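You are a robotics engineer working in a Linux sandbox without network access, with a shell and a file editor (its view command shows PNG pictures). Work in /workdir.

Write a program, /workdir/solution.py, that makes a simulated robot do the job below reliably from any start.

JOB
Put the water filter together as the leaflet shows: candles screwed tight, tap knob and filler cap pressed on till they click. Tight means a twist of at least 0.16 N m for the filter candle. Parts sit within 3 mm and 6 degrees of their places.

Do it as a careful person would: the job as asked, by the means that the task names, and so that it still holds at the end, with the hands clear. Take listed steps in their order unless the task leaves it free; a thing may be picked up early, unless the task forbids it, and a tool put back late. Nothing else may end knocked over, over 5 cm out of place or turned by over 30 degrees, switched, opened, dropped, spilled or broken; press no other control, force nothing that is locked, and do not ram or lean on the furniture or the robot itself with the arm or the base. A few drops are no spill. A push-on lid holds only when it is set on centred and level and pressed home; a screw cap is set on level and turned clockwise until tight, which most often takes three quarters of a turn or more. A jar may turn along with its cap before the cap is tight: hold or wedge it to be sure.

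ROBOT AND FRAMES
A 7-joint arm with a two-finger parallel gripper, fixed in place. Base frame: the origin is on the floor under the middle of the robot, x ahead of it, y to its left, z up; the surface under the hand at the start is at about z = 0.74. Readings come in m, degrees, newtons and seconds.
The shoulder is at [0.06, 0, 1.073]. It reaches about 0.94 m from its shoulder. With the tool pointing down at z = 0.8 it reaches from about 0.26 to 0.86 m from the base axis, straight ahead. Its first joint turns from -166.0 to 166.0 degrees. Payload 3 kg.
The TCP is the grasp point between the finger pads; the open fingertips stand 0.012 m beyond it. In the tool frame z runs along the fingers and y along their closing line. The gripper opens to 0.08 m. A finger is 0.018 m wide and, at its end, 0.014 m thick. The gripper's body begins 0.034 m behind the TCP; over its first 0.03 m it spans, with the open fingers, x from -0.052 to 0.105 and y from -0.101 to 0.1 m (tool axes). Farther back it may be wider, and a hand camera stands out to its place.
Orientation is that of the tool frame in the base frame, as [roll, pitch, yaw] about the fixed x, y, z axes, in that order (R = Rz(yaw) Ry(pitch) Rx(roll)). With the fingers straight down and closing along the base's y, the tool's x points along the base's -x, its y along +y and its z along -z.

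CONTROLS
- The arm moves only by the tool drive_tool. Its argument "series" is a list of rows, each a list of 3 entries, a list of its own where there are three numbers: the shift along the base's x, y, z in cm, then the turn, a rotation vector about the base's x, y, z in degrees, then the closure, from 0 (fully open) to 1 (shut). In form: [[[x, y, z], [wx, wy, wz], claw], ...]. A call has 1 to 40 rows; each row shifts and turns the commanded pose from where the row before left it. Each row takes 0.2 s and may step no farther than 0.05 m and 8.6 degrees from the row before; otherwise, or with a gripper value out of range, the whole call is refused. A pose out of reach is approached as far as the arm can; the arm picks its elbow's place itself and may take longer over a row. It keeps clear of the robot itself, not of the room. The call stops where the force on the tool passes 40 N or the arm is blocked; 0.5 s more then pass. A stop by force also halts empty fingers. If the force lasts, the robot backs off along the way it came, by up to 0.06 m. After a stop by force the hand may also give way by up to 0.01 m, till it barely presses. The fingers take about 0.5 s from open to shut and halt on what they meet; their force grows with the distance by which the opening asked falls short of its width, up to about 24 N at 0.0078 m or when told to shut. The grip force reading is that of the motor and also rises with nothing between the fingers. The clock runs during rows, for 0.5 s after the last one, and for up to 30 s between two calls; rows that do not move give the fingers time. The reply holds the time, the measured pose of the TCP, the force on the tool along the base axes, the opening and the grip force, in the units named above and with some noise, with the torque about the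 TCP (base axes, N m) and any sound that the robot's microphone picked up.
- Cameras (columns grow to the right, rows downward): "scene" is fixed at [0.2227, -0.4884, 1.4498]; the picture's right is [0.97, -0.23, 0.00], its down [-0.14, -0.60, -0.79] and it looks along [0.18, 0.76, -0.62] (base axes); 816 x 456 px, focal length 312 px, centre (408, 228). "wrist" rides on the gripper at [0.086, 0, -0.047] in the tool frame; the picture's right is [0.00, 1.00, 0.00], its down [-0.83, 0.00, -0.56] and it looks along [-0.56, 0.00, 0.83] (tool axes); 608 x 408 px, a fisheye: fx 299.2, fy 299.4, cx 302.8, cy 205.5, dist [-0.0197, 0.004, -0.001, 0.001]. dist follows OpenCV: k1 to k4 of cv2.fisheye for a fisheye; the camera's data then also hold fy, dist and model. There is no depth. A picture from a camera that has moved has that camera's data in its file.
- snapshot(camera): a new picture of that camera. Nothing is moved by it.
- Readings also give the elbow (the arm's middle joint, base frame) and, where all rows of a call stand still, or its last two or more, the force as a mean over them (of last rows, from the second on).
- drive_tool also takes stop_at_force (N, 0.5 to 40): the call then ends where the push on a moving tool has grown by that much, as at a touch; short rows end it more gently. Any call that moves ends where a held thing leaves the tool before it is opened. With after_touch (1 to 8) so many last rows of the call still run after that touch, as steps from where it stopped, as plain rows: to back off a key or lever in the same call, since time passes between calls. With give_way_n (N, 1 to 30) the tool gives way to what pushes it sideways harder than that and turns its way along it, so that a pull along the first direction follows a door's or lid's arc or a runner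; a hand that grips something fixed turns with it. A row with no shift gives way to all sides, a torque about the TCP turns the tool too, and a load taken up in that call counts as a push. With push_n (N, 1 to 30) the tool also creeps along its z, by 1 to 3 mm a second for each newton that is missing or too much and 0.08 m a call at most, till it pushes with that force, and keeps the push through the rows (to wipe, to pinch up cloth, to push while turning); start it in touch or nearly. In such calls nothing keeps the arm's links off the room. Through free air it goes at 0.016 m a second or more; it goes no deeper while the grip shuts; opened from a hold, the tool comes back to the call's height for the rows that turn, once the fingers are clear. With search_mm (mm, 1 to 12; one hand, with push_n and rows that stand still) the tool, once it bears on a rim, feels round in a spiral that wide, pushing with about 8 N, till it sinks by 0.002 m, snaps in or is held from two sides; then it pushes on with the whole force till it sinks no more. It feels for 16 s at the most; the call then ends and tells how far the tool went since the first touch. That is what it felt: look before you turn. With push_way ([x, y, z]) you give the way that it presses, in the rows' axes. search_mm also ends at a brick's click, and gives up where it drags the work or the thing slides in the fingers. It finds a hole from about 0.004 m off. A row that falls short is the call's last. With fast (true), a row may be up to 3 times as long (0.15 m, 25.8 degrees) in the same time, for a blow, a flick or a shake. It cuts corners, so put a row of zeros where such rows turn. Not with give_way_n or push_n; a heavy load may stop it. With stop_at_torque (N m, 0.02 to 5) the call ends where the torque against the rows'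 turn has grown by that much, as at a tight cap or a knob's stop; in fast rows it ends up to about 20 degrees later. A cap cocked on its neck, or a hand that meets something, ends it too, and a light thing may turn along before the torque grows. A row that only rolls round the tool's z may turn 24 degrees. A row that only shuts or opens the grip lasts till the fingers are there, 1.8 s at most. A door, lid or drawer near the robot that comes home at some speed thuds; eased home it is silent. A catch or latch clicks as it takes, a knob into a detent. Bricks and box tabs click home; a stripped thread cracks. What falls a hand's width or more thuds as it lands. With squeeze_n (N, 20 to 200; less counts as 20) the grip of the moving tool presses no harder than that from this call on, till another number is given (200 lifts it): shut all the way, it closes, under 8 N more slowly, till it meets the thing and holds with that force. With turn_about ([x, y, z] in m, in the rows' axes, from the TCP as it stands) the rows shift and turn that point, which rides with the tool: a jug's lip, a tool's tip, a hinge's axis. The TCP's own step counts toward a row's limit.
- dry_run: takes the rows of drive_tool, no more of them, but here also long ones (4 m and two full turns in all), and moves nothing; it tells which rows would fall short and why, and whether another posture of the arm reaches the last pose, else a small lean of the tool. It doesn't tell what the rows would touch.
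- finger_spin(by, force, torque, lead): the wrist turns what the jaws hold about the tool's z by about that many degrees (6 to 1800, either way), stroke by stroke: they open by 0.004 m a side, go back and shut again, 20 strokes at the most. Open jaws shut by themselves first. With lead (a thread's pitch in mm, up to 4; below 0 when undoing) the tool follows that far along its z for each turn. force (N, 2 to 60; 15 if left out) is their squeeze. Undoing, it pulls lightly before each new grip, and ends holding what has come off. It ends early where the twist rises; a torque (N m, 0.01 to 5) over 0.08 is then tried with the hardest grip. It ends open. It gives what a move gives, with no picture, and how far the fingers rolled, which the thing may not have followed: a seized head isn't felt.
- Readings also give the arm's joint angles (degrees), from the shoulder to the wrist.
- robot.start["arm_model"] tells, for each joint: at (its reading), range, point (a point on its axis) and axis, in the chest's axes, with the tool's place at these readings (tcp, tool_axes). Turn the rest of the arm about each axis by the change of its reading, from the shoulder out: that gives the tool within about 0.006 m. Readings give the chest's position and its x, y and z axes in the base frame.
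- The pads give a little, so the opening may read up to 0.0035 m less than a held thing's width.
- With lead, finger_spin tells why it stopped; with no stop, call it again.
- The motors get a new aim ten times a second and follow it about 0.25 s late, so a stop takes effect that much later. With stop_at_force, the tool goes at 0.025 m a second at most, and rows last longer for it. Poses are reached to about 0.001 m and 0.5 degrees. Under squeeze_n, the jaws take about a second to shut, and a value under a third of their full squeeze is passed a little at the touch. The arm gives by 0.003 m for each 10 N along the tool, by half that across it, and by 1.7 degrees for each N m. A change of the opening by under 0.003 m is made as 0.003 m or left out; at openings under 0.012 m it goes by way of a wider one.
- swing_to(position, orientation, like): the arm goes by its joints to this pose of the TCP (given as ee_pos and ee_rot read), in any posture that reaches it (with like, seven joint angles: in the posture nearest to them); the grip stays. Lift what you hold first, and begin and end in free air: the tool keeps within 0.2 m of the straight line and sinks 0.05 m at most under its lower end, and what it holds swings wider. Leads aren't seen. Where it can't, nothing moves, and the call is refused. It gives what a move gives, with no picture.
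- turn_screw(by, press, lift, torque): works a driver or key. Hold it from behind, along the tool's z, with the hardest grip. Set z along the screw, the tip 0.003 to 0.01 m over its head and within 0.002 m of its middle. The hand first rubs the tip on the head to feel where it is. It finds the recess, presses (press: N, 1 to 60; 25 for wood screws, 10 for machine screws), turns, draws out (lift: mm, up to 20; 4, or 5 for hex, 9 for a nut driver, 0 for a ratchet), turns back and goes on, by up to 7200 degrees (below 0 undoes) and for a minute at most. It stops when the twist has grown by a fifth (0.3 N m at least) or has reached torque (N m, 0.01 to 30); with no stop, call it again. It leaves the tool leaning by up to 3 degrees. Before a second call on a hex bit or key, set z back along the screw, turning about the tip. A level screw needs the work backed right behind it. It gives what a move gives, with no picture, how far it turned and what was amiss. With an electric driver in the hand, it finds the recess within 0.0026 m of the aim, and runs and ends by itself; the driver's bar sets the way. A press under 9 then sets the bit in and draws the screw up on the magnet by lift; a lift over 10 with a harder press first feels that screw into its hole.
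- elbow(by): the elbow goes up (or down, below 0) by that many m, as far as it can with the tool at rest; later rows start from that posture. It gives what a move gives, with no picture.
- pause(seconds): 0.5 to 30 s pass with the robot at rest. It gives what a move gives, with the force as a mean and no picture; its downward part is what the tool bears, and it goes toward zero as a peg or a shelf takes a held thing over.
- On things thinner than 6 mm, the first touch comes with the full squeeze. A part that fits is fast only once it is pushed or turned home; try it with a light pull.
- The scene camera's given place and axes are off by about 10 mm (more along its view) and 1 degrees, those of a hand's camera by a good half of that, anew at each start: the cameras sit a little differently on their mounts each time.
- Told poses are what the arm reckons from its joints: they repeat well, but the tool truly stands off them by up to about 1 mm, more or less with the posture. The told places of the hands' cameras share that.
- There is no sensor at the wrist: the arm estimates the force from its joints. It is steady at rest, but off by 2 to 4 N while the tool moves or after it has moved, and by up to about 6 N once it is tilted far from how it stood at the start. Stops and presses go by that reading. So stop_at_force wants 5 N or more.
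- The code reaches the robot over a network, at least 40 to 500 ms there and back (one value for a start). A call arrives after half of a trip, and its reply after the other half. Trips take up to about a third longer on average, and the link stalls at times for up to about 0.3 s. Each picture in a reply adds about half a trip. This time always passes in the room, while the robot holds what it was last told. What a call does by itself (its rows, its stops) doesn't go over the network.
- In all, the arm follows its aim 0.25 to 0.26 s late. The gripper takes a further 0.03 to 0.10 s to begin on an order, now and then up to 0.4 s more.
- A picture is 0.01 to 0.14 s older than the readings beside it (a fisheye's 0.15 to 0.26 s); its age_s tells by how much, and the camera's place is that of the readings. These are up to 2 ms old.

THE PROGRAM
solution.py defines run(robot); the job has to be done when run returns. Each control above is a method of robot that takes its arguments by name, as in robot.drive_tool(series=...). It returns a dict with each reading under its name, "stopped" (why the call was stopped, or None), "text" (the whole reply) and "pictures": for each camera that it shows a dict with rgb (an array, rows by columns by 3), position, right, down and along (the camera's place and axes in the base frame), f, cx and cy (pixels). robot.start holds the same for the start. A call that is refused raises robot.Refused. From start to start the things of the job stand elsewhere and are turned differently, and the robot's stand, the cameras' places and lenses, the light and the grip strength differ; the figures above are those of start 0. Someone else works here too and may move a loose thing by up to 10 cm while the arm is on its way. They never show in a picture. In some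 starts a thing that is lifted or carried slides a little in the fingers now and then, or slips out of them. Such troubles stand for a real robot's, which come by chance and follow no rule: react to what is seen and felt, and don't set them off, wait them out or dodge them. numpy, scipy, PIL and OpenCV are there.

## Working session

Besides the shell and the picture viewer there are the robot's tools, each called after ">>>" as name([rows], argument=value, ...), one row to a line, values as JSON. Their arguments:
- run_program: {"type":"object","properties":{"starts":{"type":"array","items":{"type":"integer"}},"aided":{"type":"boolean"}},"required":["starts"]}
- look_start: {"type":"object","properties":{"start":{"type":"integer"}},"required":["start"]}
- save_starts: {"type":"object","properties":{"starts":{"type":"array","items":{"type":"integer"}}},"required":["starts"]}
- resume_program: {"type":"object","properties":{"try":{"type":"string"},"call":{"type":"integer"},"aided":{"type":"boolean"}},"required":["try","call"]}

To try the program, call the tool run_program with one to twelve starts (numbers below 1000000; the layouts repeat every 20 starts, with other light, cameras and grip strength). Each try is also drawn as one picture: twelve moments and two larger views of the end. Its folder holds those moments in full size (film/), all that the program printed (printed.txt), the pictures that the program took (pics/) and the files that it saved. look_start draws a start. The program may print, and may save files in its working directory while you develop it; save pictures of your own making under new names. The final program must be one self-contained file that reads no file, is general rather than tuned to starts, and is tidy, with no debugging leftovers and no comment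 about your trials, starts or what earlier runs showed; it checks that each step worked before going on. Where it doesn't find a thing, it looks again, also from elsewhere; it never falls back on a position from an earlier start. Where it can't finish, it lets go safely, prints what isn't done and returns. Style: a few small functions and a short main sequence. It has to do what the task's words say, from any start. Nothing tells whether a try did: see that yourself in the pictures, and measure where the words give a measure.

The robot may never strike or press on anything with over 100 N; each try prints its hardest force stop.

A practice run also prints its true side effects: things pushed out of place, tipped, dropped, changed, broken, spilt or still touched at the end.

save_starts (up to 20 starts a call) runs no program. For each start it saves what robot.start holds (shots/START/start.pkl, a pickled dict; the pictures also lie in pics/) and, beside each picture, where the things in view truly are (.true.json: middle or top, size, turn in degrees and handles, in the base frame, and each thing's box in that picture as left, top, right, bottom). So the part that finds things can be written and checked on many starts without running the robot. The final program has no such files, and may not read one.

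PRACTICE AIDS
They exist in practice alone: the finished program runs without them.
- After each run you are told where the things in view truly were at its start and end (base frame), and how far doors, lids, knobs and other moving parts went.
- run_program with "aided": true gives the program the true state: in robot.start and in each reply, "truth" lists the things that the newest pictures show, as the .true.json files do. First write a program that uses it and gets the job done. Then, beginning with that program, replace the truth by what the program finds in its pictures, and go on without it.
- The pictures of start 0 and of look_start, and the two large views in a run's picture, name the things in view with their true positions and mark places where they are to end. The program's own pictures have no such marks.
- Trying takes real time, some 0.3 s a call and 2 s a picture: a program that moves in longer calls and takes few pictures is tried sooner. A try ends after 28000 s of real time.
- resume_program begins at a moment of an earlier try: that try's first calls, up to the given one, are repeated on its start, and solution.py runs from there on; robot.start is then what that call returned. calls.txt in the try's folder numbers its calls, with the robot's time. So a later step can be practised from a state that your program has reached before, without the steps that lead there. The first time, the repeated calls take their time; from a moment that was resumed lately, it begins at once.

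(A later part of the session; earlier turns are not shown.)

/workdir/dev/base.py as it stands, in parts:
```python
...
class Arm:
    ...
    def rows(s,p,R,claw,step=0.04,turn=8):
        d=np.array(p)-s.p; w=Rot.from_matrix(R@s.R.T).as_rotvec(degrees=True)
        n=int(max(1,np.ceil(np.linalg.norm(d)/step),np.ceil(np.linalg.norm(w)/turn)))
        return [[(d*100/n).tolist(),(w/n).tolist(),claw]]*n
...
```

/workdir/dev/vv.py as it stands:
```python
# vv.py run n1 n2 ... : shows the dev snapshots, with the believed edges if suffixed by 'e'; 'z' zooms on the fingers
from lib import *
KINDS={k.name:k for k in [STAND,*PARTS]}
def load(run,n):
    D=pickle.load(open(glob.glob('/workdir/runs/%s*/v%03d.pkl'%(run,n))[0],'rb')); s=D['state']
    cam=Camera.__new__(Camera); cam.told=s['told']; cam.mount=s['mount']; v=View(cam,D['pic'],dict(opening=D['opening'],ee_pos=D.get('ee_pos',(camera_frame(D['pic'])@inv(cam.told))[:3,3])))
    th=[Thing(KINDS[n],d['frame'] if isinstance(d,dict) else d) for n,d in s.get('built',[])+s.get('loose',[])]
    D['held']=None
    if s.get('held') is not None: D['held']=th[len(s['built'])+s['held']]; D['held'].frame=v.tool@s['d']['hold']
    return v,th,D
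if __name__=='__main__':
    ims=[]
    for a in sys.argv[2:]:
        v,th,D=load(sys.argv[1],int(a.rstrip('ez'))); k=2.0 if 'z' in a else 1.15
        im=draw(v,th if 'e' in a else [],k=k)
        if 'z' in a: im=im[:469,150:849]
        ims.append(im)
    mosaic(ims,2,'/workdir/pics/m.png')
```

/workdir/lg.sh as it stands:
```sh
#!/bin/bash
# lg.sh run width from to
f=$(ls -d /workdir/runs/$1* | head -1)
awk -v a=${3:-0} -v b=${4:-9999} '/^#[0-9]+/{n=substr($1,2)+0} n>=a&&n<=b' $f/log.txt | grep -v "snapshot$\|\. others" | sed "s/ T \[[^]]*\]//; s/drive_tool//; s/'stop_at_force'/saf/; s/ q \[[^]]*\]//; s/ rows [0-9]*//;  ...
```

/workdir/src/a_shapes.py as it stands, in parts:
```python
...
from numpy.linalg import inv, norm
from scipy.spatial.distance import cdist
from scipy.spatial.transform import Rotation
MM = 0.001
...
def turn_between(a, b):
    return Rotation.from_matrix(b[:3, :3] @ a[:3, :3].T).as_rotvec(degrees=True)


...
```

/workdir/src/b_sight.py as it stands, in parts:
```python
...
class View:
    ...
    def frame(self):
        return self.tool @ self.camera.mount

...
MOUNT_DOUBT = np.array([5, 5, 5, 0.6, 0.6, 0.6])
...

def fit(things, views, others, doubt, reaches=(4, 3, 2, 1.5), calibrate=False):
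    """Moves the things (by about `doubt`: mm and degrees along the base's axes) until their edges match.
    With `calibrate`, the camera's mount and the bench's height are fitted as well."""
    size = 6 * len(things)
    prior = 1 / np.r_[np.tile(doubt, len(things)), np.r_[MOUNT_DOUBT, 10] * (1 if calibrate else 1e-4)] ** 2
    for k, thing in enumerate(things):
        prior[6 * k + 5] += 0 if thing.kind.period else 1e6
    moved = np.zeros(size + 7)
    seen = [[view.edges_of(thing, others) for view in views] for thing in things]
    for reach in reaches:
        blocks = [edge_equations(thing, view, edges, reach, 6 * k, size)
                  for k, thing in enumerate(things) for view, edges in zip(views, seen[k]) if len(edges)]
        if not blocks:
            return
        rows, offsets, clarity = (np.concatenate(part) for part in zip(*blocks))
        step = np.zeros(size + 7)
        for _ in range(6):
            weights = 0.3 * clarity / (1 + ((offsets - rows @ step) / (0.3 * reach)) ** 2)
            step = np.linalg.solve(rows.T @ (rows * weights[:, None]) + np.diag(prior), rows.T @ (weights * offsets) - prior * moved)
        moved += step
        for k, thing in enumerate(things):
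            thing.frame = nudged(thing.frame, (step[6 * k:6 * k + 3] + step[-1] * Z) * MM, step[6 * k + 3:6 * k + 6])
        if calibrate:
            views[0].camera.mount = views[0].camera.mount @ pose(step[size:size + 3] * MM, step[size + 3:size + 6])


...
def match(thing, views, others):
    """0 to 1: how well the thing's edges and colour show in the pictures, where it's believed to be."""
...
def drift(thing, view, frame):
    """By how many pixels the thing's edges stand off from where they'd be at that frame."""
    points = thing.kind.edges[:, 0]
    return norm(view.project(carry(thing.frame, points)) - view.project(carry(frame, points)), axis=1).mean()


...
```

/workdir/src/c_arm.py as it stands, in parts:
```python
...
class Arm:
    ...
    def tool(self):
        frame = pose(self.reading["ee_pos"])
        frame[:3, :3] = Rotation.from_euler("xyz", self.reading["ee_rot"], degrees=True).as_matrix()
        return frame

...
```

```bash
cd /workdir; ./lg.sh 021_start24 200 125 180
```

```text
 . seated [1.7 -0.9 3.2] 0.6 knob m0.61 S [0.9 -97.8 125.2] up [0.5 -0.2] yaw -0.2 H [16.8 -3.1 63.8] err [-0.7 -0.7 3.2] tilt 0
 . MISHAP knob m0.00 S [0.9 -97.8 125.2] up [0.5 -0.2] yaw -0.2 H [16.8 -3.1 63.8] err [-0.7 -0.7 3.2] tilt 0
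#126 {} t283 p [0.4443, 0.5034, 1.0074] F [0.4, 0.2, 1.2] o30.9 
#127 {} t288 p [0.4247, 0.5067, 0.9691] F [-0.1, 0.0, 0.4] o79.9 
#129 {} t293 p [0.4419, 0.4842, 0.9488] F [0.4, -0.6, 0.9] o79.9 
#131 {} t298 p [0.4642, 0.5016, 0.9688] F [0.0, -0.8, 0.3] o79.9 
#132 elbow {'by': 0.2} t300 p [0.464, 0.5011, 0.9691] F [0.0, 0.7, 0.2] o79.9 OOR: row 1
#133 {} t301 p [0.464, 0.5011, 0.9689] F [0.0, 0.5, 0.2] o79.9 
 . found tap knob
#135 {} t308 p [0.3703, 0.6575, 1.0096] F [1.0, -0.7, -0.1] o79.9 
#137 {} t313 p [0.4136, 0.5864, 0.9898] F [0.3, 0.0, 1.0] o79.9 
#139 {} t319 p [0.4279, 0.4174, 1.0299] F [-0.3, -0.1, 0.3] o79.9 
#141 {} t324 p [0.5695, 0.361, 1.0002] F [0.4, -0.2, -0.1] o79.9 
#143 {} t329 p [0.6189, 0.2833, 0.9903] F [0.2, 0.7, -0.1] o79.9 
#144 elbow {'by': 0.2} t330 p [0.6189, 0.2831, 0.9905] F [-0.1, -0.6, 0.7] o79.9 OOR: row 1
#145 {} t332 p [0.6188, 0.2833, 0.9904] F [-0.3, -0.3, 0.7] o79.9 
#147 {} t337 p [0.6115, 0.29, 0.9697] F [1.8, -0.8, 0.8] o79.9 
#148 elbow {'by': 0.2} t338 p [0.6115, 0.2899, 0.9698] F [1.7, -0.9, 0.8] o79.9 OOR: row 1
#149 {} t339 p [0.6115, 0.2899, 0.9698] F [1.8, -1.0, 0.7] o79.9 
 . found tap knob knob m0.53 S [-374.8 85. -0.] up [-0. 0.] yaw 0.0 H [566.2 424. 114.9] err [-137.6 394.2 -122.] tilt 0
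#151 {} t350 p [0.3492, 0.7595, 0.8767] F [-0.2, 0.3, 1.5] o31.1 
 . confirm rival 0.84 tank m0.84 S [-235.4 62.9 0.] up [-0. -0.] yaw -14.2 H [0.6 -19.9 143.2] err [-1.6 1. 1.] tilt 0
#153 {saf: 6} t356 p [0.3525, 0.7597, 0.8033] F [0.1, 0.3, 2.2] o31.1 
 . confirm rival 0.79 tank m0.79 S [-234.9 62.9 0.] up [-0. -0.] yaw -14.2 H [-0.2 -32.6 70.8] err [-1.3 0.7 1.] tilt 0
 . joint tank m0.81 S [-235.1 62.8 0.] up [-0. -0.] yaw -14.2 H [-0.4 -32.6 70.8] err [-1.4 0.8 1.] tilt 0
#155 {} t360 p [0.3526, 0.7593, 0.8036] F [-0.4, -0.2, 0.7] o2.9 
#156 {} t362 p [0.3523, 0.7592, 0.8339] F [1.4, -0.2, -1.9] o2.9 
 . load 1.3 px tank m0.75 S [-232.3 73.1 41.2] up [-2.8 -11.4] yaw -14.2 H [-0.5 -46. 62.5] err [-1.8 0. 1.3] tilt 12
 . kept tank m0.46 S [-232.2 73.6 41.] up [-3. -11.2] yaw -14.2 H [-0.5 -46.5 62.8] err [-1.4 0.5 1.2] tilt 12
#158 {} t367 p [0.1914, 0.6764, 0.8434] F [0.2, 0.9, -2.4] o2.9 
 . load 1.3 px tank m0.79 S [-301.6 -109.1 40.] up [-0.2 -0.2] yaw -0.3 H [-0.5 -46.1 62.5] err [-2. 1. 2.] tilt 0
 . kept tank m0.51 S [-301.6 -108.7 39.8] up [-0.4 -0.] yaw -0.3 H [-0.5 -46.5 62.7] err [-1.7 1.5 1.7] tilt 0
#160 {saf: 5} t371 p [0.1957, 0.6778, 0.8041] F [0.7, 1.0, -2.3] o2.9  12: FORCE
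#161 {} t373 p [0.1957, 0.6778, 0.8042] F [1.0, 1.0, 0.1] o14.8 
#162 {} t375 p [0.1958, 0.6775, 0.8531] F [0.5, 0.8, 0.1] o14.8 
#163 {} t381 p [0.2571, 0.5203, 0.8889] F [-0.2, 0.4, 0.4] o34.9 
 . confirm rival 0.75 cartridge m0.75 S [-145.7 -219.9 0.] up [-0. 0.] yaw 0.0 H [-0.7 0.7 147.9] err [-1.7 0.4 1.5] tilt 0
#165 {saf: 6} t386 p [0.257, 0.5206, 0.8138] F [0.2, -0.1, 0.2] o34.9 
 . confirm rival 0.18 cartridge m0.65 S [-145.9 -219.5 0.] up [-0. -0.] yaw 0.0 H [-0.6 0.5 72.8] err [-1.6 0.9 1.5] tilt 0
 . joint cartridge m0.68 S [-145.8 -219.7 0.] up [-0. -0.] yaw 0.0 H [-0.5 0.5 72.8] err [-1.6 0.7 1.5] tilt 0
#167 {} t389 p [0.2569, 0.5205, 0.8137] F [0.3, -0.3, 0.2] o15.3 
#168 {} t391 p [0.2572, 0.5205, 0.8436] F [0.8, -0.4, -1.8] o15.3 
 . load 1.7 px cartridge m0.88 S [-145.1 -219.8 30.7] up [-0. -0.] yaw -0.3 H [0. 0.6 71.9] err [-1.3 0.1 2.2] tilt 0
 . kept cartridge m0.59 S [-145.4 -219.2 29.9] up [-0. 0.1] yaw -0.3 H [-0.5 0.1 72.7] err [-1. 0.8 1.4] tilt 0
#170 {} t395 p [0.3465, 0.4025, 0.8536] F [1.0, -0.4, 0.0] o15.3 
 . load 1.5 px cartridge m0.84 S [1.3 -240. 40.6] up [-0.1 -0.2] yaw -20.0 H [-0. 0.5 72.] err [-1. 0.4 1.1] tilt 0
 . kept cartridge m0.63 S [1.2 -239.4 39.9] up [-0. -0.1] yaw -20.0 H [-0.4 0.1 72.7] err [-0.5 0.9 0.4] tilt 0
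#172 {saf: 5} t399 p [0.3453, 0.4022, 0.8136] F [0.9, 0.6, 2.1] o15.3  12: FORCE
#173 {} t400 p [0.3453, 0.4022, 0.8136] F [1.1, 0.6, 1.5] o21.1 
#174 {} t403 p [0.3451, 0.4024, 0.8633] F [0.7, 0.8, -0.8] o21.1 
FAILED Traceback (most recent call last):
 File "solution.py", line 1306, in run
 assemble(job, STEPS[k])
 ~~~~~~~~^^^^^^^^^^^^^^^
 File "solution.py", line 1200, in assemble
 thing, grip, spot = job.bench.next_move(step)
 ~~~~~~~~~~~~~~~~~~~^^^^^^
 File "solution.py", line 825, in next_move
 raise Trouble(f"the hand has no room to take the {step.kind.name}")
<run_path>.Trouble: the hand has no room to take the tap knob

#175 {} t408 p [0.3454, 0.4019, 0.913] F [0.1, 0.3, 0.6] o21.1 
#176 {} t414 p [0.2093, 0.4499, 1.0789] F [0.5, 1.0, 0.5] o21.1 
```

```bash
cd /workdir/dev; python3 vv.py 021_start21 145 149e 151 151e; cp ../pics/m.png ../pics/m1.png; python3 vv.py 021_start22 27z 27ez 31z 31ez
```

```text
(no output)
```

View /workdir/pics/m1.png

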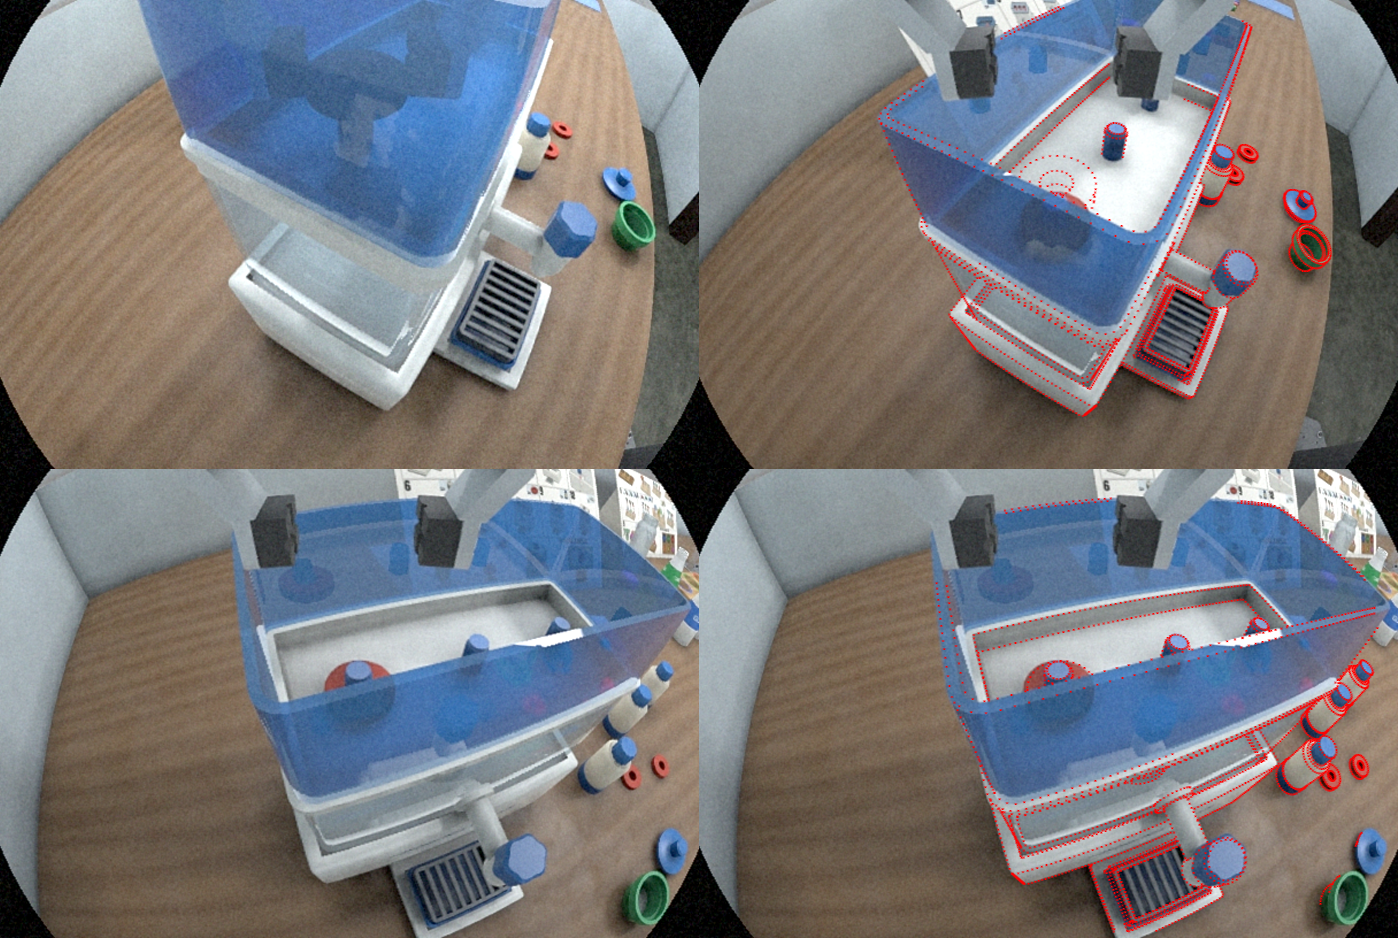

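View /workdir/pics/m.png

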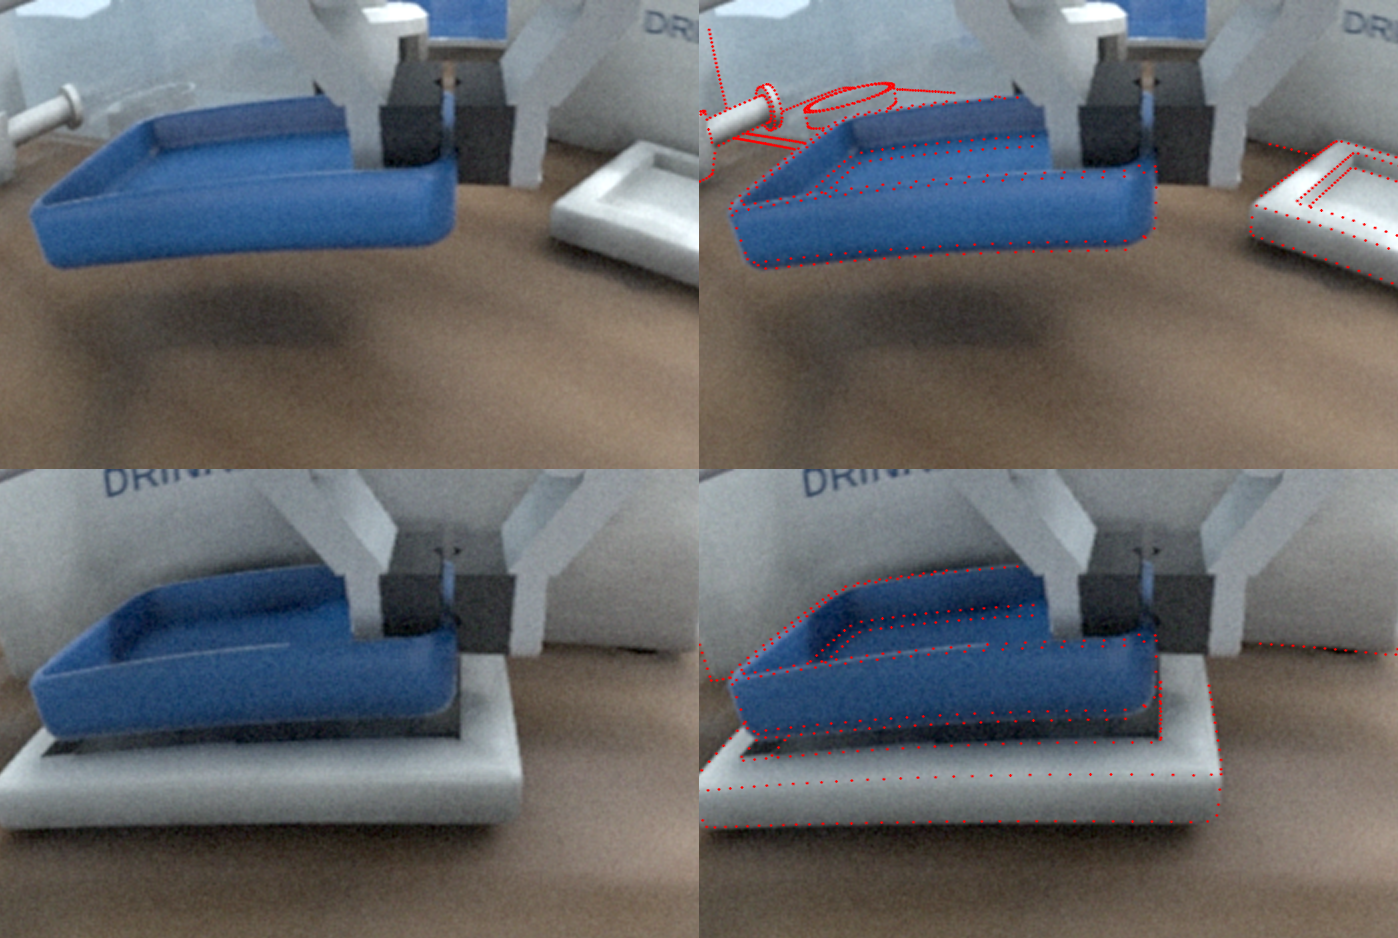

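```bash
cd /workdir; python3 - <<'EOF'
p='src/b_sight.py'; s=open(p).read()
s=s.replace('''def fit(things, views, others, doubt, reaches=(4, 3, 2, 1.5), calibrate=False):
    """Moves the things (by about `doubt`: mm and degrees along the base's axes) until their edges match.
    With `calibrate`, the camera's mount and the bench's height are fitted as well."""
    size = 6 * len(things)
    prior = 1 / np.r_[np.tile(doubt, len(things)), np.r_[MOUNT_DOUBT, 10] * (1 if calibrate else 1e-4)] ** 2
    for k, thing in enumerate(things):
        prior[6 * k + 5] += 0 if thing.kind.period else 1e6
''','''def fit(things, views, others, doubt, reaches=(4, 3, 2, 1.5), axes=np.eye(3), calibrate=False):
    """Moves the things (by about `doubt`: mm and degrees along the axes) until their edges match.
    With `calibrate`, the camera's mount and the bench's height are fitted as well."""
    size, turn = 6 * len(things), block_diag(axes, axes)
    spins = [np.r_[0, 0, 0, thing.frame[:3, 2]] * (0 if thing.kind.period else 1e3) for thing in things]
    prior = block_diag(*(turn / doubt ** 2 @ turn.T + np.outer(own, own) for own in spins),
                       np.diag(np.r_[MOUNT_DOUBT, 10] ** -2 * (1 if calibrate else 1e8)))
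''')
s=s.replace("+ np.diag(prior), rows.T @ (weights * offsets) - prior * moved)","+ prior, rows.T @ (weights * offsets) - prior @ moved)")
open(p,'w').write(s)
p='src/a_shapes.py'; s=open(p).read()
s=s.replace("from scipy.spatial.distance","from scipy.linalg import block_diag\nfrom scipy.spatial.distance")
open(p,'w').write(s)
EOF
cat > dev/t_hold.py <<'EOF'
from vv import *
np.set_printoptions(suppress=True,linewidth=200,precision=1)
kinds=sys.argv[1].split(',')
for run in sys.argv[2:]:
    first=None;last=None
    for f in sorted(glob.glob('/workdir/runs/%s*/v*.pkl'%run)):
        s=pickle.load(open(f,'rb'))['state']
        if s.get('held') is None: first=None; continue
        if not any(k in s['loose'][s['held']][0] for k in kinds): continue
        v,th,D=load(run,int(f[-7:-4])); t=D['held']
        if first is None: first=s['d']['hold']; print(run,t.kind.name,'pred',first[:3,3]/MM)
        out=[]
        for doubt in ([3,3,3,4,4,4],[3,.05,3,.05,4,.05],[.3,.05,.3,.05,.3,.05]):
            t.frame=kept=v.tool@first; m0=match(t,[v],th); fit([t],[v],th,np.array(doubt),axes=v.tool[:3,:3])
            out.append('%s %s %.1fpx m%.2f'%((inv(v.tool)@t.frame-first)[:3,3]/MM,turn_between(first,inv(v.tool)@t.frame),drift(t,v,kept),match(t,[v],th)))
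        print('  ',f[-7:-4],'m%.2f'%m0,' | '.join(out))
EOF
cd dev; python3 t_hold.py dish 021_start22 021_start21 021_start23 021_start24 | head -50
```

```text
021_start22 drip dish pred [-7.2 38.6 22.4]
   027 m0.58 [ 0.4  0.2 -0.2] [ 0.3  0.8 -0.3] 1.2px m0.71 | [ 0.4  0.  -0.1] [ 0.   0.9 -0. ] 0.8px m0.67 | [-0.   0.  -0.1] [ 0.   0.2 -0. ] 0.2px m0.60
   029 m0.44 [ 1.2 -0.6 -0.7] [1.6 0.7 0.4] 1.8px m0.65 | [-0.4  0.   0.7] [ 0.   0.3 -0. ] 1.0px m0.57 | [0.1 0.  0.2] [ 0.   0.1 -0. ] 0.6px m0.56
   031 m0.55 [ 2.  -1.5 -1.3] [1.9 0.4 1.1] 2.6px m0.71 | [-0.2  0.   0.5] [ 0.   0.5 -0. ] 0.7px m0.57 | [0.  0.  0.1] [ 0.   0.1 -0. ] 0.2px m0.53
   033 m0.59 [ 1.2 -0.9 -0.9] [1.7 0.1 1. ] 1.9px m0.66 | [-0.2 -0.   0.6] [ 0.   0.7 -0. ] 0.9px m0.61 | [ 0. -0.  0.] [ 0.  0. -0.] 0.0px m0.59
   036 m0.46 [ 0.8 -0.2 -0.3] [1.3 0.4 0. ] 1.4px m0.63 | [0.5 0.  0.4] [0. 0. 0.] 1.4px m0.55 | [0.2 0.  0.3] [ 0. -0. -0.] 0.9px m0.57
   043 m0.59 [ 0.7 -0.4 -0.3] [ 1.2 -0.1  0.1] 1.3px m0.71 | [-0.4 -0.   0.5] [ 0.   0.1 -0. ] 0.6px m0.60 | [ 0.  -0.   0.1] [ 0.  0. -0.] 0.2px m0.60
   046 m0.46 [ 0.9 -0.3 -0.4] [1.5 0.3 0.4] 1.6px m0.62 | [-0.2  0.   0.6] [ 0.   0.2 -0. ] 1.1px m0.52 | [0.1 0.  0.2] [ 0.  0. -0.] 0.5px m0.53
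   048 m0.60 [ 0.7 -0.6 -0.6] [ 1.4 -0.5  0.5] 1.5px m0.70 | [-0.1 -0.   0.3] [ 0.  -0.2 -0. ] 0.5px m0.63 | [ 0.1 -0.   0.1] [ 0.  -0.1 -0. ] 0.4px m0.63
   051 m0.42 [ 0.7 -0.2 -0.3] [1.3 0.2 0.1] 1.5px m0.57 | [0.5 0.  0.3] [ 0.   0.4 -0. ] 1.2px m0.47 | [0.1 0.  0.2] [ 0.  0. -0.] 0.5px m0.45
   053 m0.56 [ 1.  -0.7 -0.7] [ 1.6 -0.4  0.5] 1.7px m0.71 | [-0.4 -0.   0.5] [ 0.  0. -0.] 0.7px m0.59 | [ 0.  -0.   0.1] [ 0. -0. -0.] 0.3px m0.57
   056 m0.47 [ 0.6 -0.1 -0.2] [ 0.9  0.1 -0.5] 1.4px m0.58 | [0.3 0.  0. ] [ 0.   0.4 -0. ] 0.4px m0.51 | [0.  0.  0.1] [ 0.   0.1 -0. ] 0.2px m0.48
   061 m0.59 [ 0.8 -0.7 -0.7] [ 1.5 -0.6  0.6] 1.7px m0.74 | [-0.3 -0.   0.4] [ 0.  -0.1 -0. ] 0.5px m0.64 | [ 0.  -0.   0.1] [ 0.  0. -0.] 0.2px m0.60
   064 m0.47 [ 0.5 -0.3 -0.5] [ 1.4 -0.8  0.3] 1.5px m0.51 | [ 0.1  0.  -0. ] [ 0.  -0.2  0. ] 0.3px m0.49 | [0. 0. 0.] [ 0. -0. -0.] 0.1px m0.47
   069 m0.61 [ 1.2 -0.9 -1. ] [ 1.8 -0.7  0.9] 2.0px m0.75 | [-0.2 -0.   0.2] [ 0.  -0.4 -0. ] 0.4px m0.63 | [ 0.  -0.   0.1] [ 0.  -0.1 -0. ] 0.2px m0.61
   072 m0.52 [ 0.7 -0.3 -0.8] [ 1.2 -0.6  0.3] 1.4px m0.62 | [ 0.3  0.  -0.3] [ 0.  -0.5 -0. ] 0.6px m0.55 | [-0.   0.  -0.1] [ 0.  -0.1 -0. ] 0.2px m0.56
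   076 m0.59 [ 1.  -0.7 -1. ] [ 1.7 -0.9  1. ] 2.0px m0.71 | [-0.1  0.   0.1] [ 0.  -0.4 -0. ] 0.4px m0.63 | [0.  0.  0.1] [ 0.  -0.1 -0. ] 0.2px m0.61
   079 m0.48 [ 0.7 -0.3 -0.9] [ 1.5 -0.9  0.2] 1.8px m0.62 | [ 0.3  0.  -0.2] [ 0.  -0.8 -0. ] 0.9px m0.53 | [0.1 0.  0. ] [ 0.  -0.1 -0. ] 0.2px m0.46
   081 m0.60 [ 1.3 -0.8 -1.2] [ 1.6 -0.8  0.6] 1.9px m0.71 | [-0.1 -0.   0. ] [ 0.  -0.7 -0. ] 0.6px m0.63 | [ 0. -0.  0.] [ 0.  -0.1 -0. ] 0.1px m0.61
   084 m0.33 [ 0.8 -0.4 -1. ] [ 0.6 -1.4  1.8] 2.3px m0.59 | [ 0.   0.  -0.9] [ 0.  -0.9 -0. ] 1.7px m0.61 | [-0.2  0.  -0.4] [ 0.  -0.1 -0. ] 1.1px m0.52
   086 m0.62 [ 0.7 -0.5 -1. ] [ 1.  -0.8  0.7] 1.5px m0.59 | [ 0.3 -0.  -0.5] [ 0.  -0.4 -0. ] 0.7px m0.65 | [ 0.   0.  -0.1] [ 0.  -0.1 -0. ] 0.2px m0.63
   089 m0.49 [ 0.2 -0.1 -0.7] [ 1.  -0.8  0.1] 1.5px m0.66 | [ 0.   0.  -0.3] [ 0.  -0.9 -0. ] 0.8px m0.61 | [-0.1  0.  -0.2] [ 0.  -0.2 -0. ] 0.6px m0.54
   093 m0.60 [ 1.2 -0.5 -1.1] [ 1.4 -0.8  0.4] 1.7px m0.70 | [-0.3 -0.   0.1] [ 0.  -0.5 -0. ] 0.5px m0.63 | [ 0. -0.  0.] [ 0.  -0.1 -0. ] 0.1px m0.60
   098 m0.58 [ 0.6 -0.3 -0.8] [ 1.1 -0.8 -0. ] 1.6px m0.72 | [ 0.4 -0.  -0.5] [ 0.  -0.4 -0. ] 0.7px m0.61 | [-0.  -0.  -0.1] [ 0.  -0.1 -0. ] 0.2px m0.59
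021_start21 drip dish pred [-6.9 38.6 22.2]
   030 m0.59 [ 0.7 -0.2 -0.4] [0.6 1.1 0.3] 1.2px m0.75 | [ 0.5  0.  -0.2] [ 0.   1.1 -0. ] 1.1px m0.74 | [-0.1  0.  -0.1] [ 0.   0.3 -0. ] 0.5px m0.64
   032 m0.50 [ 0.6  0.1 -0.1] [ 0.4  1.1 -0.5] 1.5px m0.74 | [ 0.8  0.  -0.1] [ 0.   1.2 -0. ] 1.2px m0.68 | [0.  0.  0.1] [ 0.   0.3 -0. ] 0.3px m0.55
   034 m0.61 [ 0.9 -0.4 -0.4] [1.  0.3 0.3] 1.2px m0.66 | [-0.2 -0.   0.5] [ 0.   0.7 -0. ] 0.9px m0.67 | [ 0.  -0.   0.1] [ 0.   0.1 -0. ] 0.1px m0.60
021_start23 drip dish pred [-7.4 38.6 22.4]
   029 m0.52 [-0.1  0.5  0.4] [-0.3  0.8 -0.6] 1.3px m0.57 | [ 0.1 -0.   0.2] [ 0.   0.8 -0. ] 0.8px m0.60 | [-0.1 -0.   0.1] [ 0.   0.1 -0. ] 0.1px m0.53
   031 m0.46 [ 0.8 -0.1  0.3] [1.1 0.9 1.5] 2.5px m0.60 | [ 0.3 -0.   0.8] [ 0.   0.8 -0. ] 1.9px m0.61 | [ 0.2 -0.   0.3] [-0.  0.  0.] 1.0px m0.54
   033 m0.51 [ 1.  -0.7 -0.5] [1.6 0.3 1. ] 1.8px m0.68 | [ 0.2 -0.   0.5] [ 0.   0.6 -0. ] 1.0px m0.57 | [ 0.1 -0.   0.2] [ 0.   0.1 -0. ] 0.5px m0.56
021_start24 drip dish pred [ -7.7 -38.6  23.1]
   028 m0.49 [-0.7  0.3  0.4] [-0.1 -1.6  1.7] 2.9px m0.62 | [ 0.1 -0.  -0.3] [-0.  -0.3  0. ] 0.5px m0.49 | [-0.  -0.  -0.1] [-0.  -0.1  0. ] 0.1px m0.49
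   030 m0.29 [-1.1  0.6  1.5] [-0.5 -0.9  2.1] 3.9px m0.49 | [-1.3  0.   1.8] [ 0.  -0.7 -0. ] 2.6px m0.38 | [0.2 0.  0.2] [-0.  -0.1  0. ] 0.8px m0.29
   035 m0.40 [ 0.7  0.6 -0.1] [-0.8  0.  -0.5] 1.5px m0.43 | [0.2 0.  0.5] [-0.  -0.1  0. ] 1.3px m0.43 | [0.2 0.  0.2] [ 0. -0. -0.] 0.7px m0.42
   038 m0.32 [1.1 0.3 0.1] [-0.9 -0.   0.4] 2.1px m0.41 | [0.6 0.  0.5] [-0.   0.3  0. ] 1.9px m0.37 | [0.2 0.  0.2] [ 0.  -0.1 -0. ] 0.9px m0.36
   041 m0.24 [-0.5  1.3  0.6] [-1.2 -1.   0.4] 4.1px m0.38 | [-1.   0.   0.8] [ 0.  -0.2  0. ] 1.1px m0.25 | [-0. -0.  0.] [-0.  0.  0.] 0.0px m0.24
   043 m0.33 [ 1.8 -0.2 -0.7] [ 0.1 -0.1  1.6] 3.4px m0.43 | [ 1.6 -0.  -0.5] [-0.   0.3  0. ] 2.1px m0.39 | [0.2 0.  0.2] [ 0.  -0.1 -0. ] 0.7px m0.38
   046 m0.23 [-0.3  0.9  1.2] [-0.8  0.1  1.3] 3.7px m0.38 | [-1.1  0.   1.5] [-0.   0.6  0. ] 2.2px m0.33 | [0. 0. 0.] [-0.  0.  0.] 0.1px m0.23
   053 m0.32 [0.7 0.7 0.2] [-1.   0.4 -0.7] 2.0px m0.40 | [ 1.   0.  -0.1] [-0.   0.2  0. ] 1.6px m0.36 | [0.1 0.  0.1] [ 0. -0. -0.] 0.5px m0.35
   056 m0.31 [-0.8  1.1  0.7] [-0.9 -1.   0.9] 3.7px m0.43 | [-1.5  0.   1.5] [ 0.  -1.4 -0. ] 2.2px m0.41 | [0.1 0.  0.1] [-0. -0.  0.] 0.3px m0.31
   059 m0.35 [0.3 1.3 0.3] [-2.7 -0.7 -1.5] 3.8px m0.46 | [-1.4  0.   1.6] [-0. -1.  0.] 2.3px m0.42 | [0.1 0.  0.1] [ 0.  -0.1 -0. ] 0.5px m0.36
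```

```bash
cd /workdir; head -40 runs/021_start24/log.txt | grep -v "^#" | cut -c1-170; ./lg.sh 021_start24 180 21 66; cd dev;  python3 vv.py 021_start24 30z 30ez 41z 41ez
```

```text
   . stand stand m0.47 S [505.5 554.3 740. ] up [-0. -0.] yaw -45.1 H [  64.1 -351.7  355.8] 
   . calibrated [0.87 0.9  0.83 0.88 0.79 1.  ] stand m0.86 S [514.8 573.3 741.1] up [ 0. -0.] yaw -44.9 H [206.7 219.5 190.1] err [-0.6  1.9  3.4] tilt 0
   . found upper tank tank m0.74 S [-235.2   63.3    0. ] up [ 0. -0.] yaw -13.9 H [402.1 358.6 148.2] 
   . found lower tank tank m0.73 S [-291.5 -100.7    0. ] up [0. 0.] yaw 10.7 H [508.2 223.4 125.5] 
   . found cover cover m0.81 S [272.3 104.3   0. ] up [ 0. -0.] yaw -1.6 H [-78.4 225.4 251.2] err [-0.7  1.1  1.2] tilt 0
   . found drip dish dish m0.77 S [ -48.1 -208.8   -0. ] up [-0.  0.] yaw 22.1 H [320.   39.3 165.8] err [-0.6  0.3  1.1] tilt 0
   . found filler sieve sieve m0.82 S [ 142.9 -223.7    0. ] up [ 0. -0.] yaw -0.0 H [149.2 -39.4 202.4] err [-0.8  1.   1.6] tilt 0
   . found filler cap cap m0.85 S [ 248.2 -201.9    0. ] up [ 0. -0.] yaw 0.0 H [ 45.1 -54.6 224.7] err [-0.8  1.1  1.7] tilt 0
   . found drip grid grid m0.84 S [  56.9 -227.3    0. ] up [-0.  0.] yaw 7.2 H [229.6 -13.7 185.2] err [-0.3  1.1  1.6] tilt 0
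   . found mineral cartridge cartridge m0.78 S [-145.7 -219.7    0. ] up [-0.  0.] yaw 0.0 H [413.5  62.  145.8] err [-1.5  0.5  1.6] tilt 0
   . found filter candle candle m0.74 S [176.9 -47.3   0. ] up [-0.  0.] yaw 0.0 H [ 59.5 115.1 221.7] err [-0.2  1.   1.1] tilt 0
   . found filter candle candle m0.74 S [378.6 -48.    0. ] up [0. 0.] yaw 0.0 H [-125.8   46.1  261.4] err [0.2 1.2 1.1] tilt 0
   . found filter candle candle m0.73 S [256.3 -62.5   0. ] up [0. 0.] yaw -0.0 H [ -8.4  73.9 236.2] err [0.2 1.2 1.1] tilt 0
   . found sealing washer washer m0.93 S [ 249. -131.    0.] up [0. 0.] yaw 0.0 H [ 21.   11.9 229.9] err [-0.3  0.8  1.1] tilt 0
   . found sealing washer washer m0.92 S [ 153.6 -151.4    0. ] up [0. 0.] yaw 0.0 H [115.4  25.  209.7] err [-0.2  0.7  1.1] tilt 0
   . found sealing washer washer m0.91 S [ 351.7 -169.7   -0. ] up [0. 0.] yaw 0.0 H [-60.7 -59.3 247.4] err [-0.8  0.9  1.1] tilt 0
   . found tap knob knob m0.86 S [ 365.6 -111.     0. ] up [-0. -0.] yaw -0.0 H [-93.   -8.7 254.4] err [-0.5  0.7  1.1] tilt 0
mount [1.81 7.34 7.11] [-0.98 -0.27 -0.12] z 0.7410
=== checkpoint 0 call 19 cpu 19
#21 elbow {'by': 0.2} t65 p [0.2926, 0.463, 0.8672] F [-0.2, -0.4, 0.2] o14.0 OOR: row 1
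#22 {} t66 p [0.2927, 0.463, 0.8672] F [-0.4, -0.5, 0.1] o14.0 
 . confirm rival 0.86 dish m0.86 S [-48.4 -209. 0.] up [-0. 0.] yaw 22.4 H [14.7 -38.3 126.] err [-1.1 0.5 1.] tilt 0
#24 {saf: 6} t73 p [0.2928, 0.4629, 0.7619] F [0.8, 1.1, 1.9] o14.0 
 . confirm rival 0.45 dish m0.77 S [-48.7 -209.2 0.] up [-0. 0.] yaw 21.8 H [-7.3 -38. 23.1] err [-1.4 0.5 1.] tilt 0
 . joint dish m0.80 S [-48.4 -209. 0.] up [-0. 0.] yaw 22.3 H [-7.4 -38.3 23.1] err [-1.1 0.5 1.] tilt 0
#26 {} t76 p [0.2928, 0.4628, 0.762] F [0.0, 0.9, 1.9] o2.1 
#27 {} t78 p [0.2924, 0.4627, 0.7916] F [0.1, 1.0, 0.4] o2.0 
 . load 2.9 px dish m0.62 S [-49. -208.7 29.] up [1.3 -1.] yaw 20.7 H [-8.4 -38.3 23.6] err [-0.3 0.9 2.] tilt 2
 . kept dish m0.62 S [-49. -208.7 29.] up [1.3 -1.] yaw 20.7 H [-8.4 -38.3 23.6] err [-0.3 0.9 2.] tilt 2
#29 {} t83 p [0.4089, 0.5205, 0.8022] F [0.6, -0.4, 0.5] o2.0 
 . load 2.9 px dish m0.51 S [-0.4 -97.9 38.8] up [0.8 0.7] yaw -0.8 H [-8.9 -37.5 24.7] err [-0.6 1.2 0.7] tilt 3
 . kept dish m0.51 S [-0.4 -97.9 38.8] up [0.8 0.7] yaw -0.8 H [-8.9 -37.5 24.7] err [-0.6 1.2 0.7] tilt 3
 . base stand m0.67 S [-0.3 -0.5 0.] up [0. 0.] yaw 0.0 H [-97.6 -40.1 80.4] err [-1.2 1.6 3.3] tilt 0
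#31 {saf: 6} t86 p [0.4082, 0.5202, 0.7782] F [-0.5, -1.1, 1.9] o2.0 
#32 {saf: 6} t89 p [0.408, 0.5205, 0.7777] F [-0.4, -0.3, 1.2] o2.0 
#33 {saf: 6} t92 p [0.409, 0.5198, 0.7777] F [-0.3, -0.6, 1.3] o2.0 
#34 {saf: 6} t94 p [0.4087, 0.5197, 0.7778] F [-0.3, 0.3, 0.7] o2.0 
 . load 4.6 px dish m0.72 S [-1.9 -100. 15.5] up [2.9 0.4] yaw 3.7 H [-6.9 -35.6 23.6] err [-3. 0.6 2.4] tilt 3
 . kept dish m0.72 S [-1.9 -100. 15.5] up [2.9 0.4] yaw 3.7 H [-6.9 -35.6 23.6] err [-3. 0.6 2.4] tilt 3
#36 {saf: 6} t97 p [0.4113, 0.5231, 0.7755] F [0.9, -0.1, 0.1] o2.0 
#37 {saf: 6} t100 p [0.4119, 0.5233, 0.7755] F [0.3, -0.8, -0.2] o2.0 
 . load 2.0 px dish m0.75 S [-0.3 -98. 15.3] up [1.1 0.1] yaw 1.8 H [-6.4 -35.6 23.2] err [-3.6 1. 2.3] tilt 1
 . kept dish m0.70 S [-0.4 -97.5 15.1] up [0. -0.] yaw -0.1 H [-6.9 -35.6 23.6] err [-3.4 1.5 2.] tilt 1
#39 {saf: 5} t102 p [0.4117, 0.5234, 0.7725] F [-0.3, -1.4, 0.4] o2.0  3: FORCE
 . in [-0.1 0.4 5.1] dish m0.00 S [-0.6 -97.5 12.1] up [-0.1 -0.1] yaw -0.0 H [-6.9 -35.6 23.5] err [-3.5 1.6 2.1] tilt 1
#40 {} t104 p [0.4107, 0.522, 0.8009] F [-0.3, -0.2, -0.4] o2.0 
 . load 1.9 px dish m0.65 S [0.7 -98.4 39.8] up [-0.1 0.7] yaw -0.8 H [-7.6 -36.5 24.5] err [-2.2 1.2 1.8] tilt 1
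 . kept dish m0.54 S [-0.3 -99.2 40.5] up [0. -0.] yaw -0.1 H [-6.9 -35.6 23.6] err [-3.6 1.2 2.4] tilt 1
 . base stand m0.67 S [-0.4 -0.2 0.] up [-0. 0.] yaw -0.1 H [-96.3 -30.7 82.2] err [-1.1 2. 3.3] tilt 0
#42 {saf: 6} t108 p [0.4117, 0.5232, 0.7755] F [0.0, 0.0, 1.2] o2.0 
 . load 1.5 px dish m0.73 S [-0.9 -98.4 15.5] up [0.8 0.] yaw 1.4 H [-6.2 -35.1 23.] err [-4.4 1.2 2.5] tilt 1
 . kept dish m0.70 S [-0.4 -97.7 15.1] up [-0. -0.] yaw -0.0 H [-6.9 -35.6 23.6] err [-3.6 1.4 2.] tilt 1
#44 {saf: 5} t110 p [0.4117, 0.5234, 0.7727] F [0.0, -0.6, 1.5] o2.0  3: FORCE
 . in [-0.2 -0. 5.3] dish m0.00 S [-0.6 -97.5 12.3] up [-0.1 -0.1] yaw -0.0 H [-6.9 -35.6 23.5] err [-3.5 1.6 2.3] tilt 1
#45 {} t112 p [0.4115, 0.5223, 0.8002] F [1.0, -0.1, 0.5] o2.0 
 . load 1.3 px dish m0.63 S [0.6 -97.9 39.7] up [0.6 0.] yaw 0.3 H [-7.4 -36.1 23.9] err [-3. 1.5 1.6] tilt 1
 . kept dish m0.58 S [0. -98.4 39.8] up [-0. -0.] yaw -0.0 H [-6.9 -35.6 23.6] err [-3.8 1.5 1.7] tilt 1
 . base stand m0.68 S [-0.6 -0.2 0.] up [-0. -0.] yaw -0.0 H [-95.6 -30.2 81.3] err [-1.3 2.1 3.3] tilt 0
#47 {saf: 6} t115 p [0.4124, 0.523, 0.7757] F [-0.6, -0.7, 0.5] o2.0 
#48 {saf: 6} t118 p [0.412, 0.5228, 0.7755] F [0.1, -0.8, 0.8] o2.0 
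#49 {saf: 6} t121 p [0.412, 0.5232, 0.7757] F [0.5, -0.8, 1.4] o2.0 
#50 {saf: 6} t124 p [0.4133, 0.5224, 0.7753] F [0.5, 0.1, 1.2] o2.0 
#51 {saf: 6} t126 p [0.412, 0.5227, 0.7754] F [-0.1, -0.3, 1.4] o2.0 
#52 {saf: 6} t129 p [0.4127, 0.5224, 0.7752] F [0.2, -0.2, 1.7] o2.0 
 . load 1.4 px dish m0.73 S [0.6 -98.1 15.1] up [0.9 -0.2] yaw 1.3 H [-6.4 -35.4 23.1] err [-4.1 1.3 2.] tilt 0
 . kept dish m0.70 S [0.8 -97.5 14.8] up [0. -0.1] yaw -0.1 H [-6.9 -35.6 23.6] err [-3.6 1.6 1.7] tilt 0
#54 {saf: 5} t131 p [0.4126, 0.5228, 0.7725] F [0.7, -0.1, 0.7] o2.0  3: FORCE
 . in [-0. 0.2 5.1] dish m0.00 S [0.5 -97.3 12.1] up [-0. -0.1] yaw -0.0 H [-6.9 -35.6 23.5] err [-2.7 1.1 1.] tilt 1
#55 {} t134 p [0.4116, 0.5216, 0.8006] F [1.0, 0.0, -0.2] o2.0 
 . load 2.6 px dish m0.64 S [1.9 -97.9 39.6] up [-0.9 1.] yaw -1.2 H [-7.7 -36.8 24.4] err [-2.1 0.8 0.5] tilt 1
 . kept dish m0.64 S [1.9 -97.9 39.6] up [-0.9 1.] yaw -1.2 H [-7.7 -36.8 24.4] err [-2.1 0.8 0.5] tilt 1
 . base stand m0.64 S [-0.7 -0.4 -0.] up [-0. -0.] yaw 0.0 H [-95.8 -29.7 81.7] err [-1.4 2. 3.3] tilt 0
#57 {saf: 6} t137 p [0.4089, 0.5237, 0.777] F [0.8, -0.8, 1.0] o2.0 
#58 {saf: 6} t140 p [0.4089, 0.5236, 0.7763] F [0.5, 0.1, 0.9] o2.0 
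 . load 1.8 px dish m0.65 S [-2.7 -98.3 15.] up [0.8 -0.4] yaw 1.0 H [-6.9 -36.1 24.] err [-2.6 0.5 1.] tilt 1
 . kept dish m0.46 S [-2. -97.4 14.8] up [0.1 0.] yaw -0.2 H [-7.7 -36.8 24.4] err [-1.5 0.7 0.8] tilt 1
#60 {saf: 5} t142 p [0.4093, 0.5225, 0.7689] F [0.5, 0.5, 2.6] o2.0  5: FORCE
 . in [0.6 -0.9 0.5] dish m0.00 S [-1. -97.6 7.5] up [0. 0.] yaw 0.3 H [-7.7 -36.8 24.4] err [-1.9 0.9 0.4] tilt 1
#61 {} t144 p [0.4092, 0.5225, 0.7689] F [0.3, 0.8, 1.5] o15.0 
#62 {} t146 p [0.4086, 0.5226, 0.8187] F [0.8, -0.6, 0.1] o15.0 
 . seated [-0.2 1.1 -0.6] 0.6 dish m0.63 S [-0.9 -96.5 6.4] up [0. 0.6] yaw 0.3 H [1.4 -35.2 74.4] err [-1. 1.7 0.3] tilt 0
#64 {} t147 p [0.4086, 0.5226, 0.8186] F [0.9, -0.3, 0.3] o15.0 
=== checkpoint 1 call 64 cpu 20
#65 {} t151 p [0.3849, 0.3601, 0.8676] F [0.4, -0.2, 0.9] o79.9 
 . confirm rival 0.85 grid m0.85 S [56.6 -226.8 0.] up [-0. 0.] yaw 7.0 H [11. 0.6 127.2] err [-0.4 1.7 1.5] tilt 0
```

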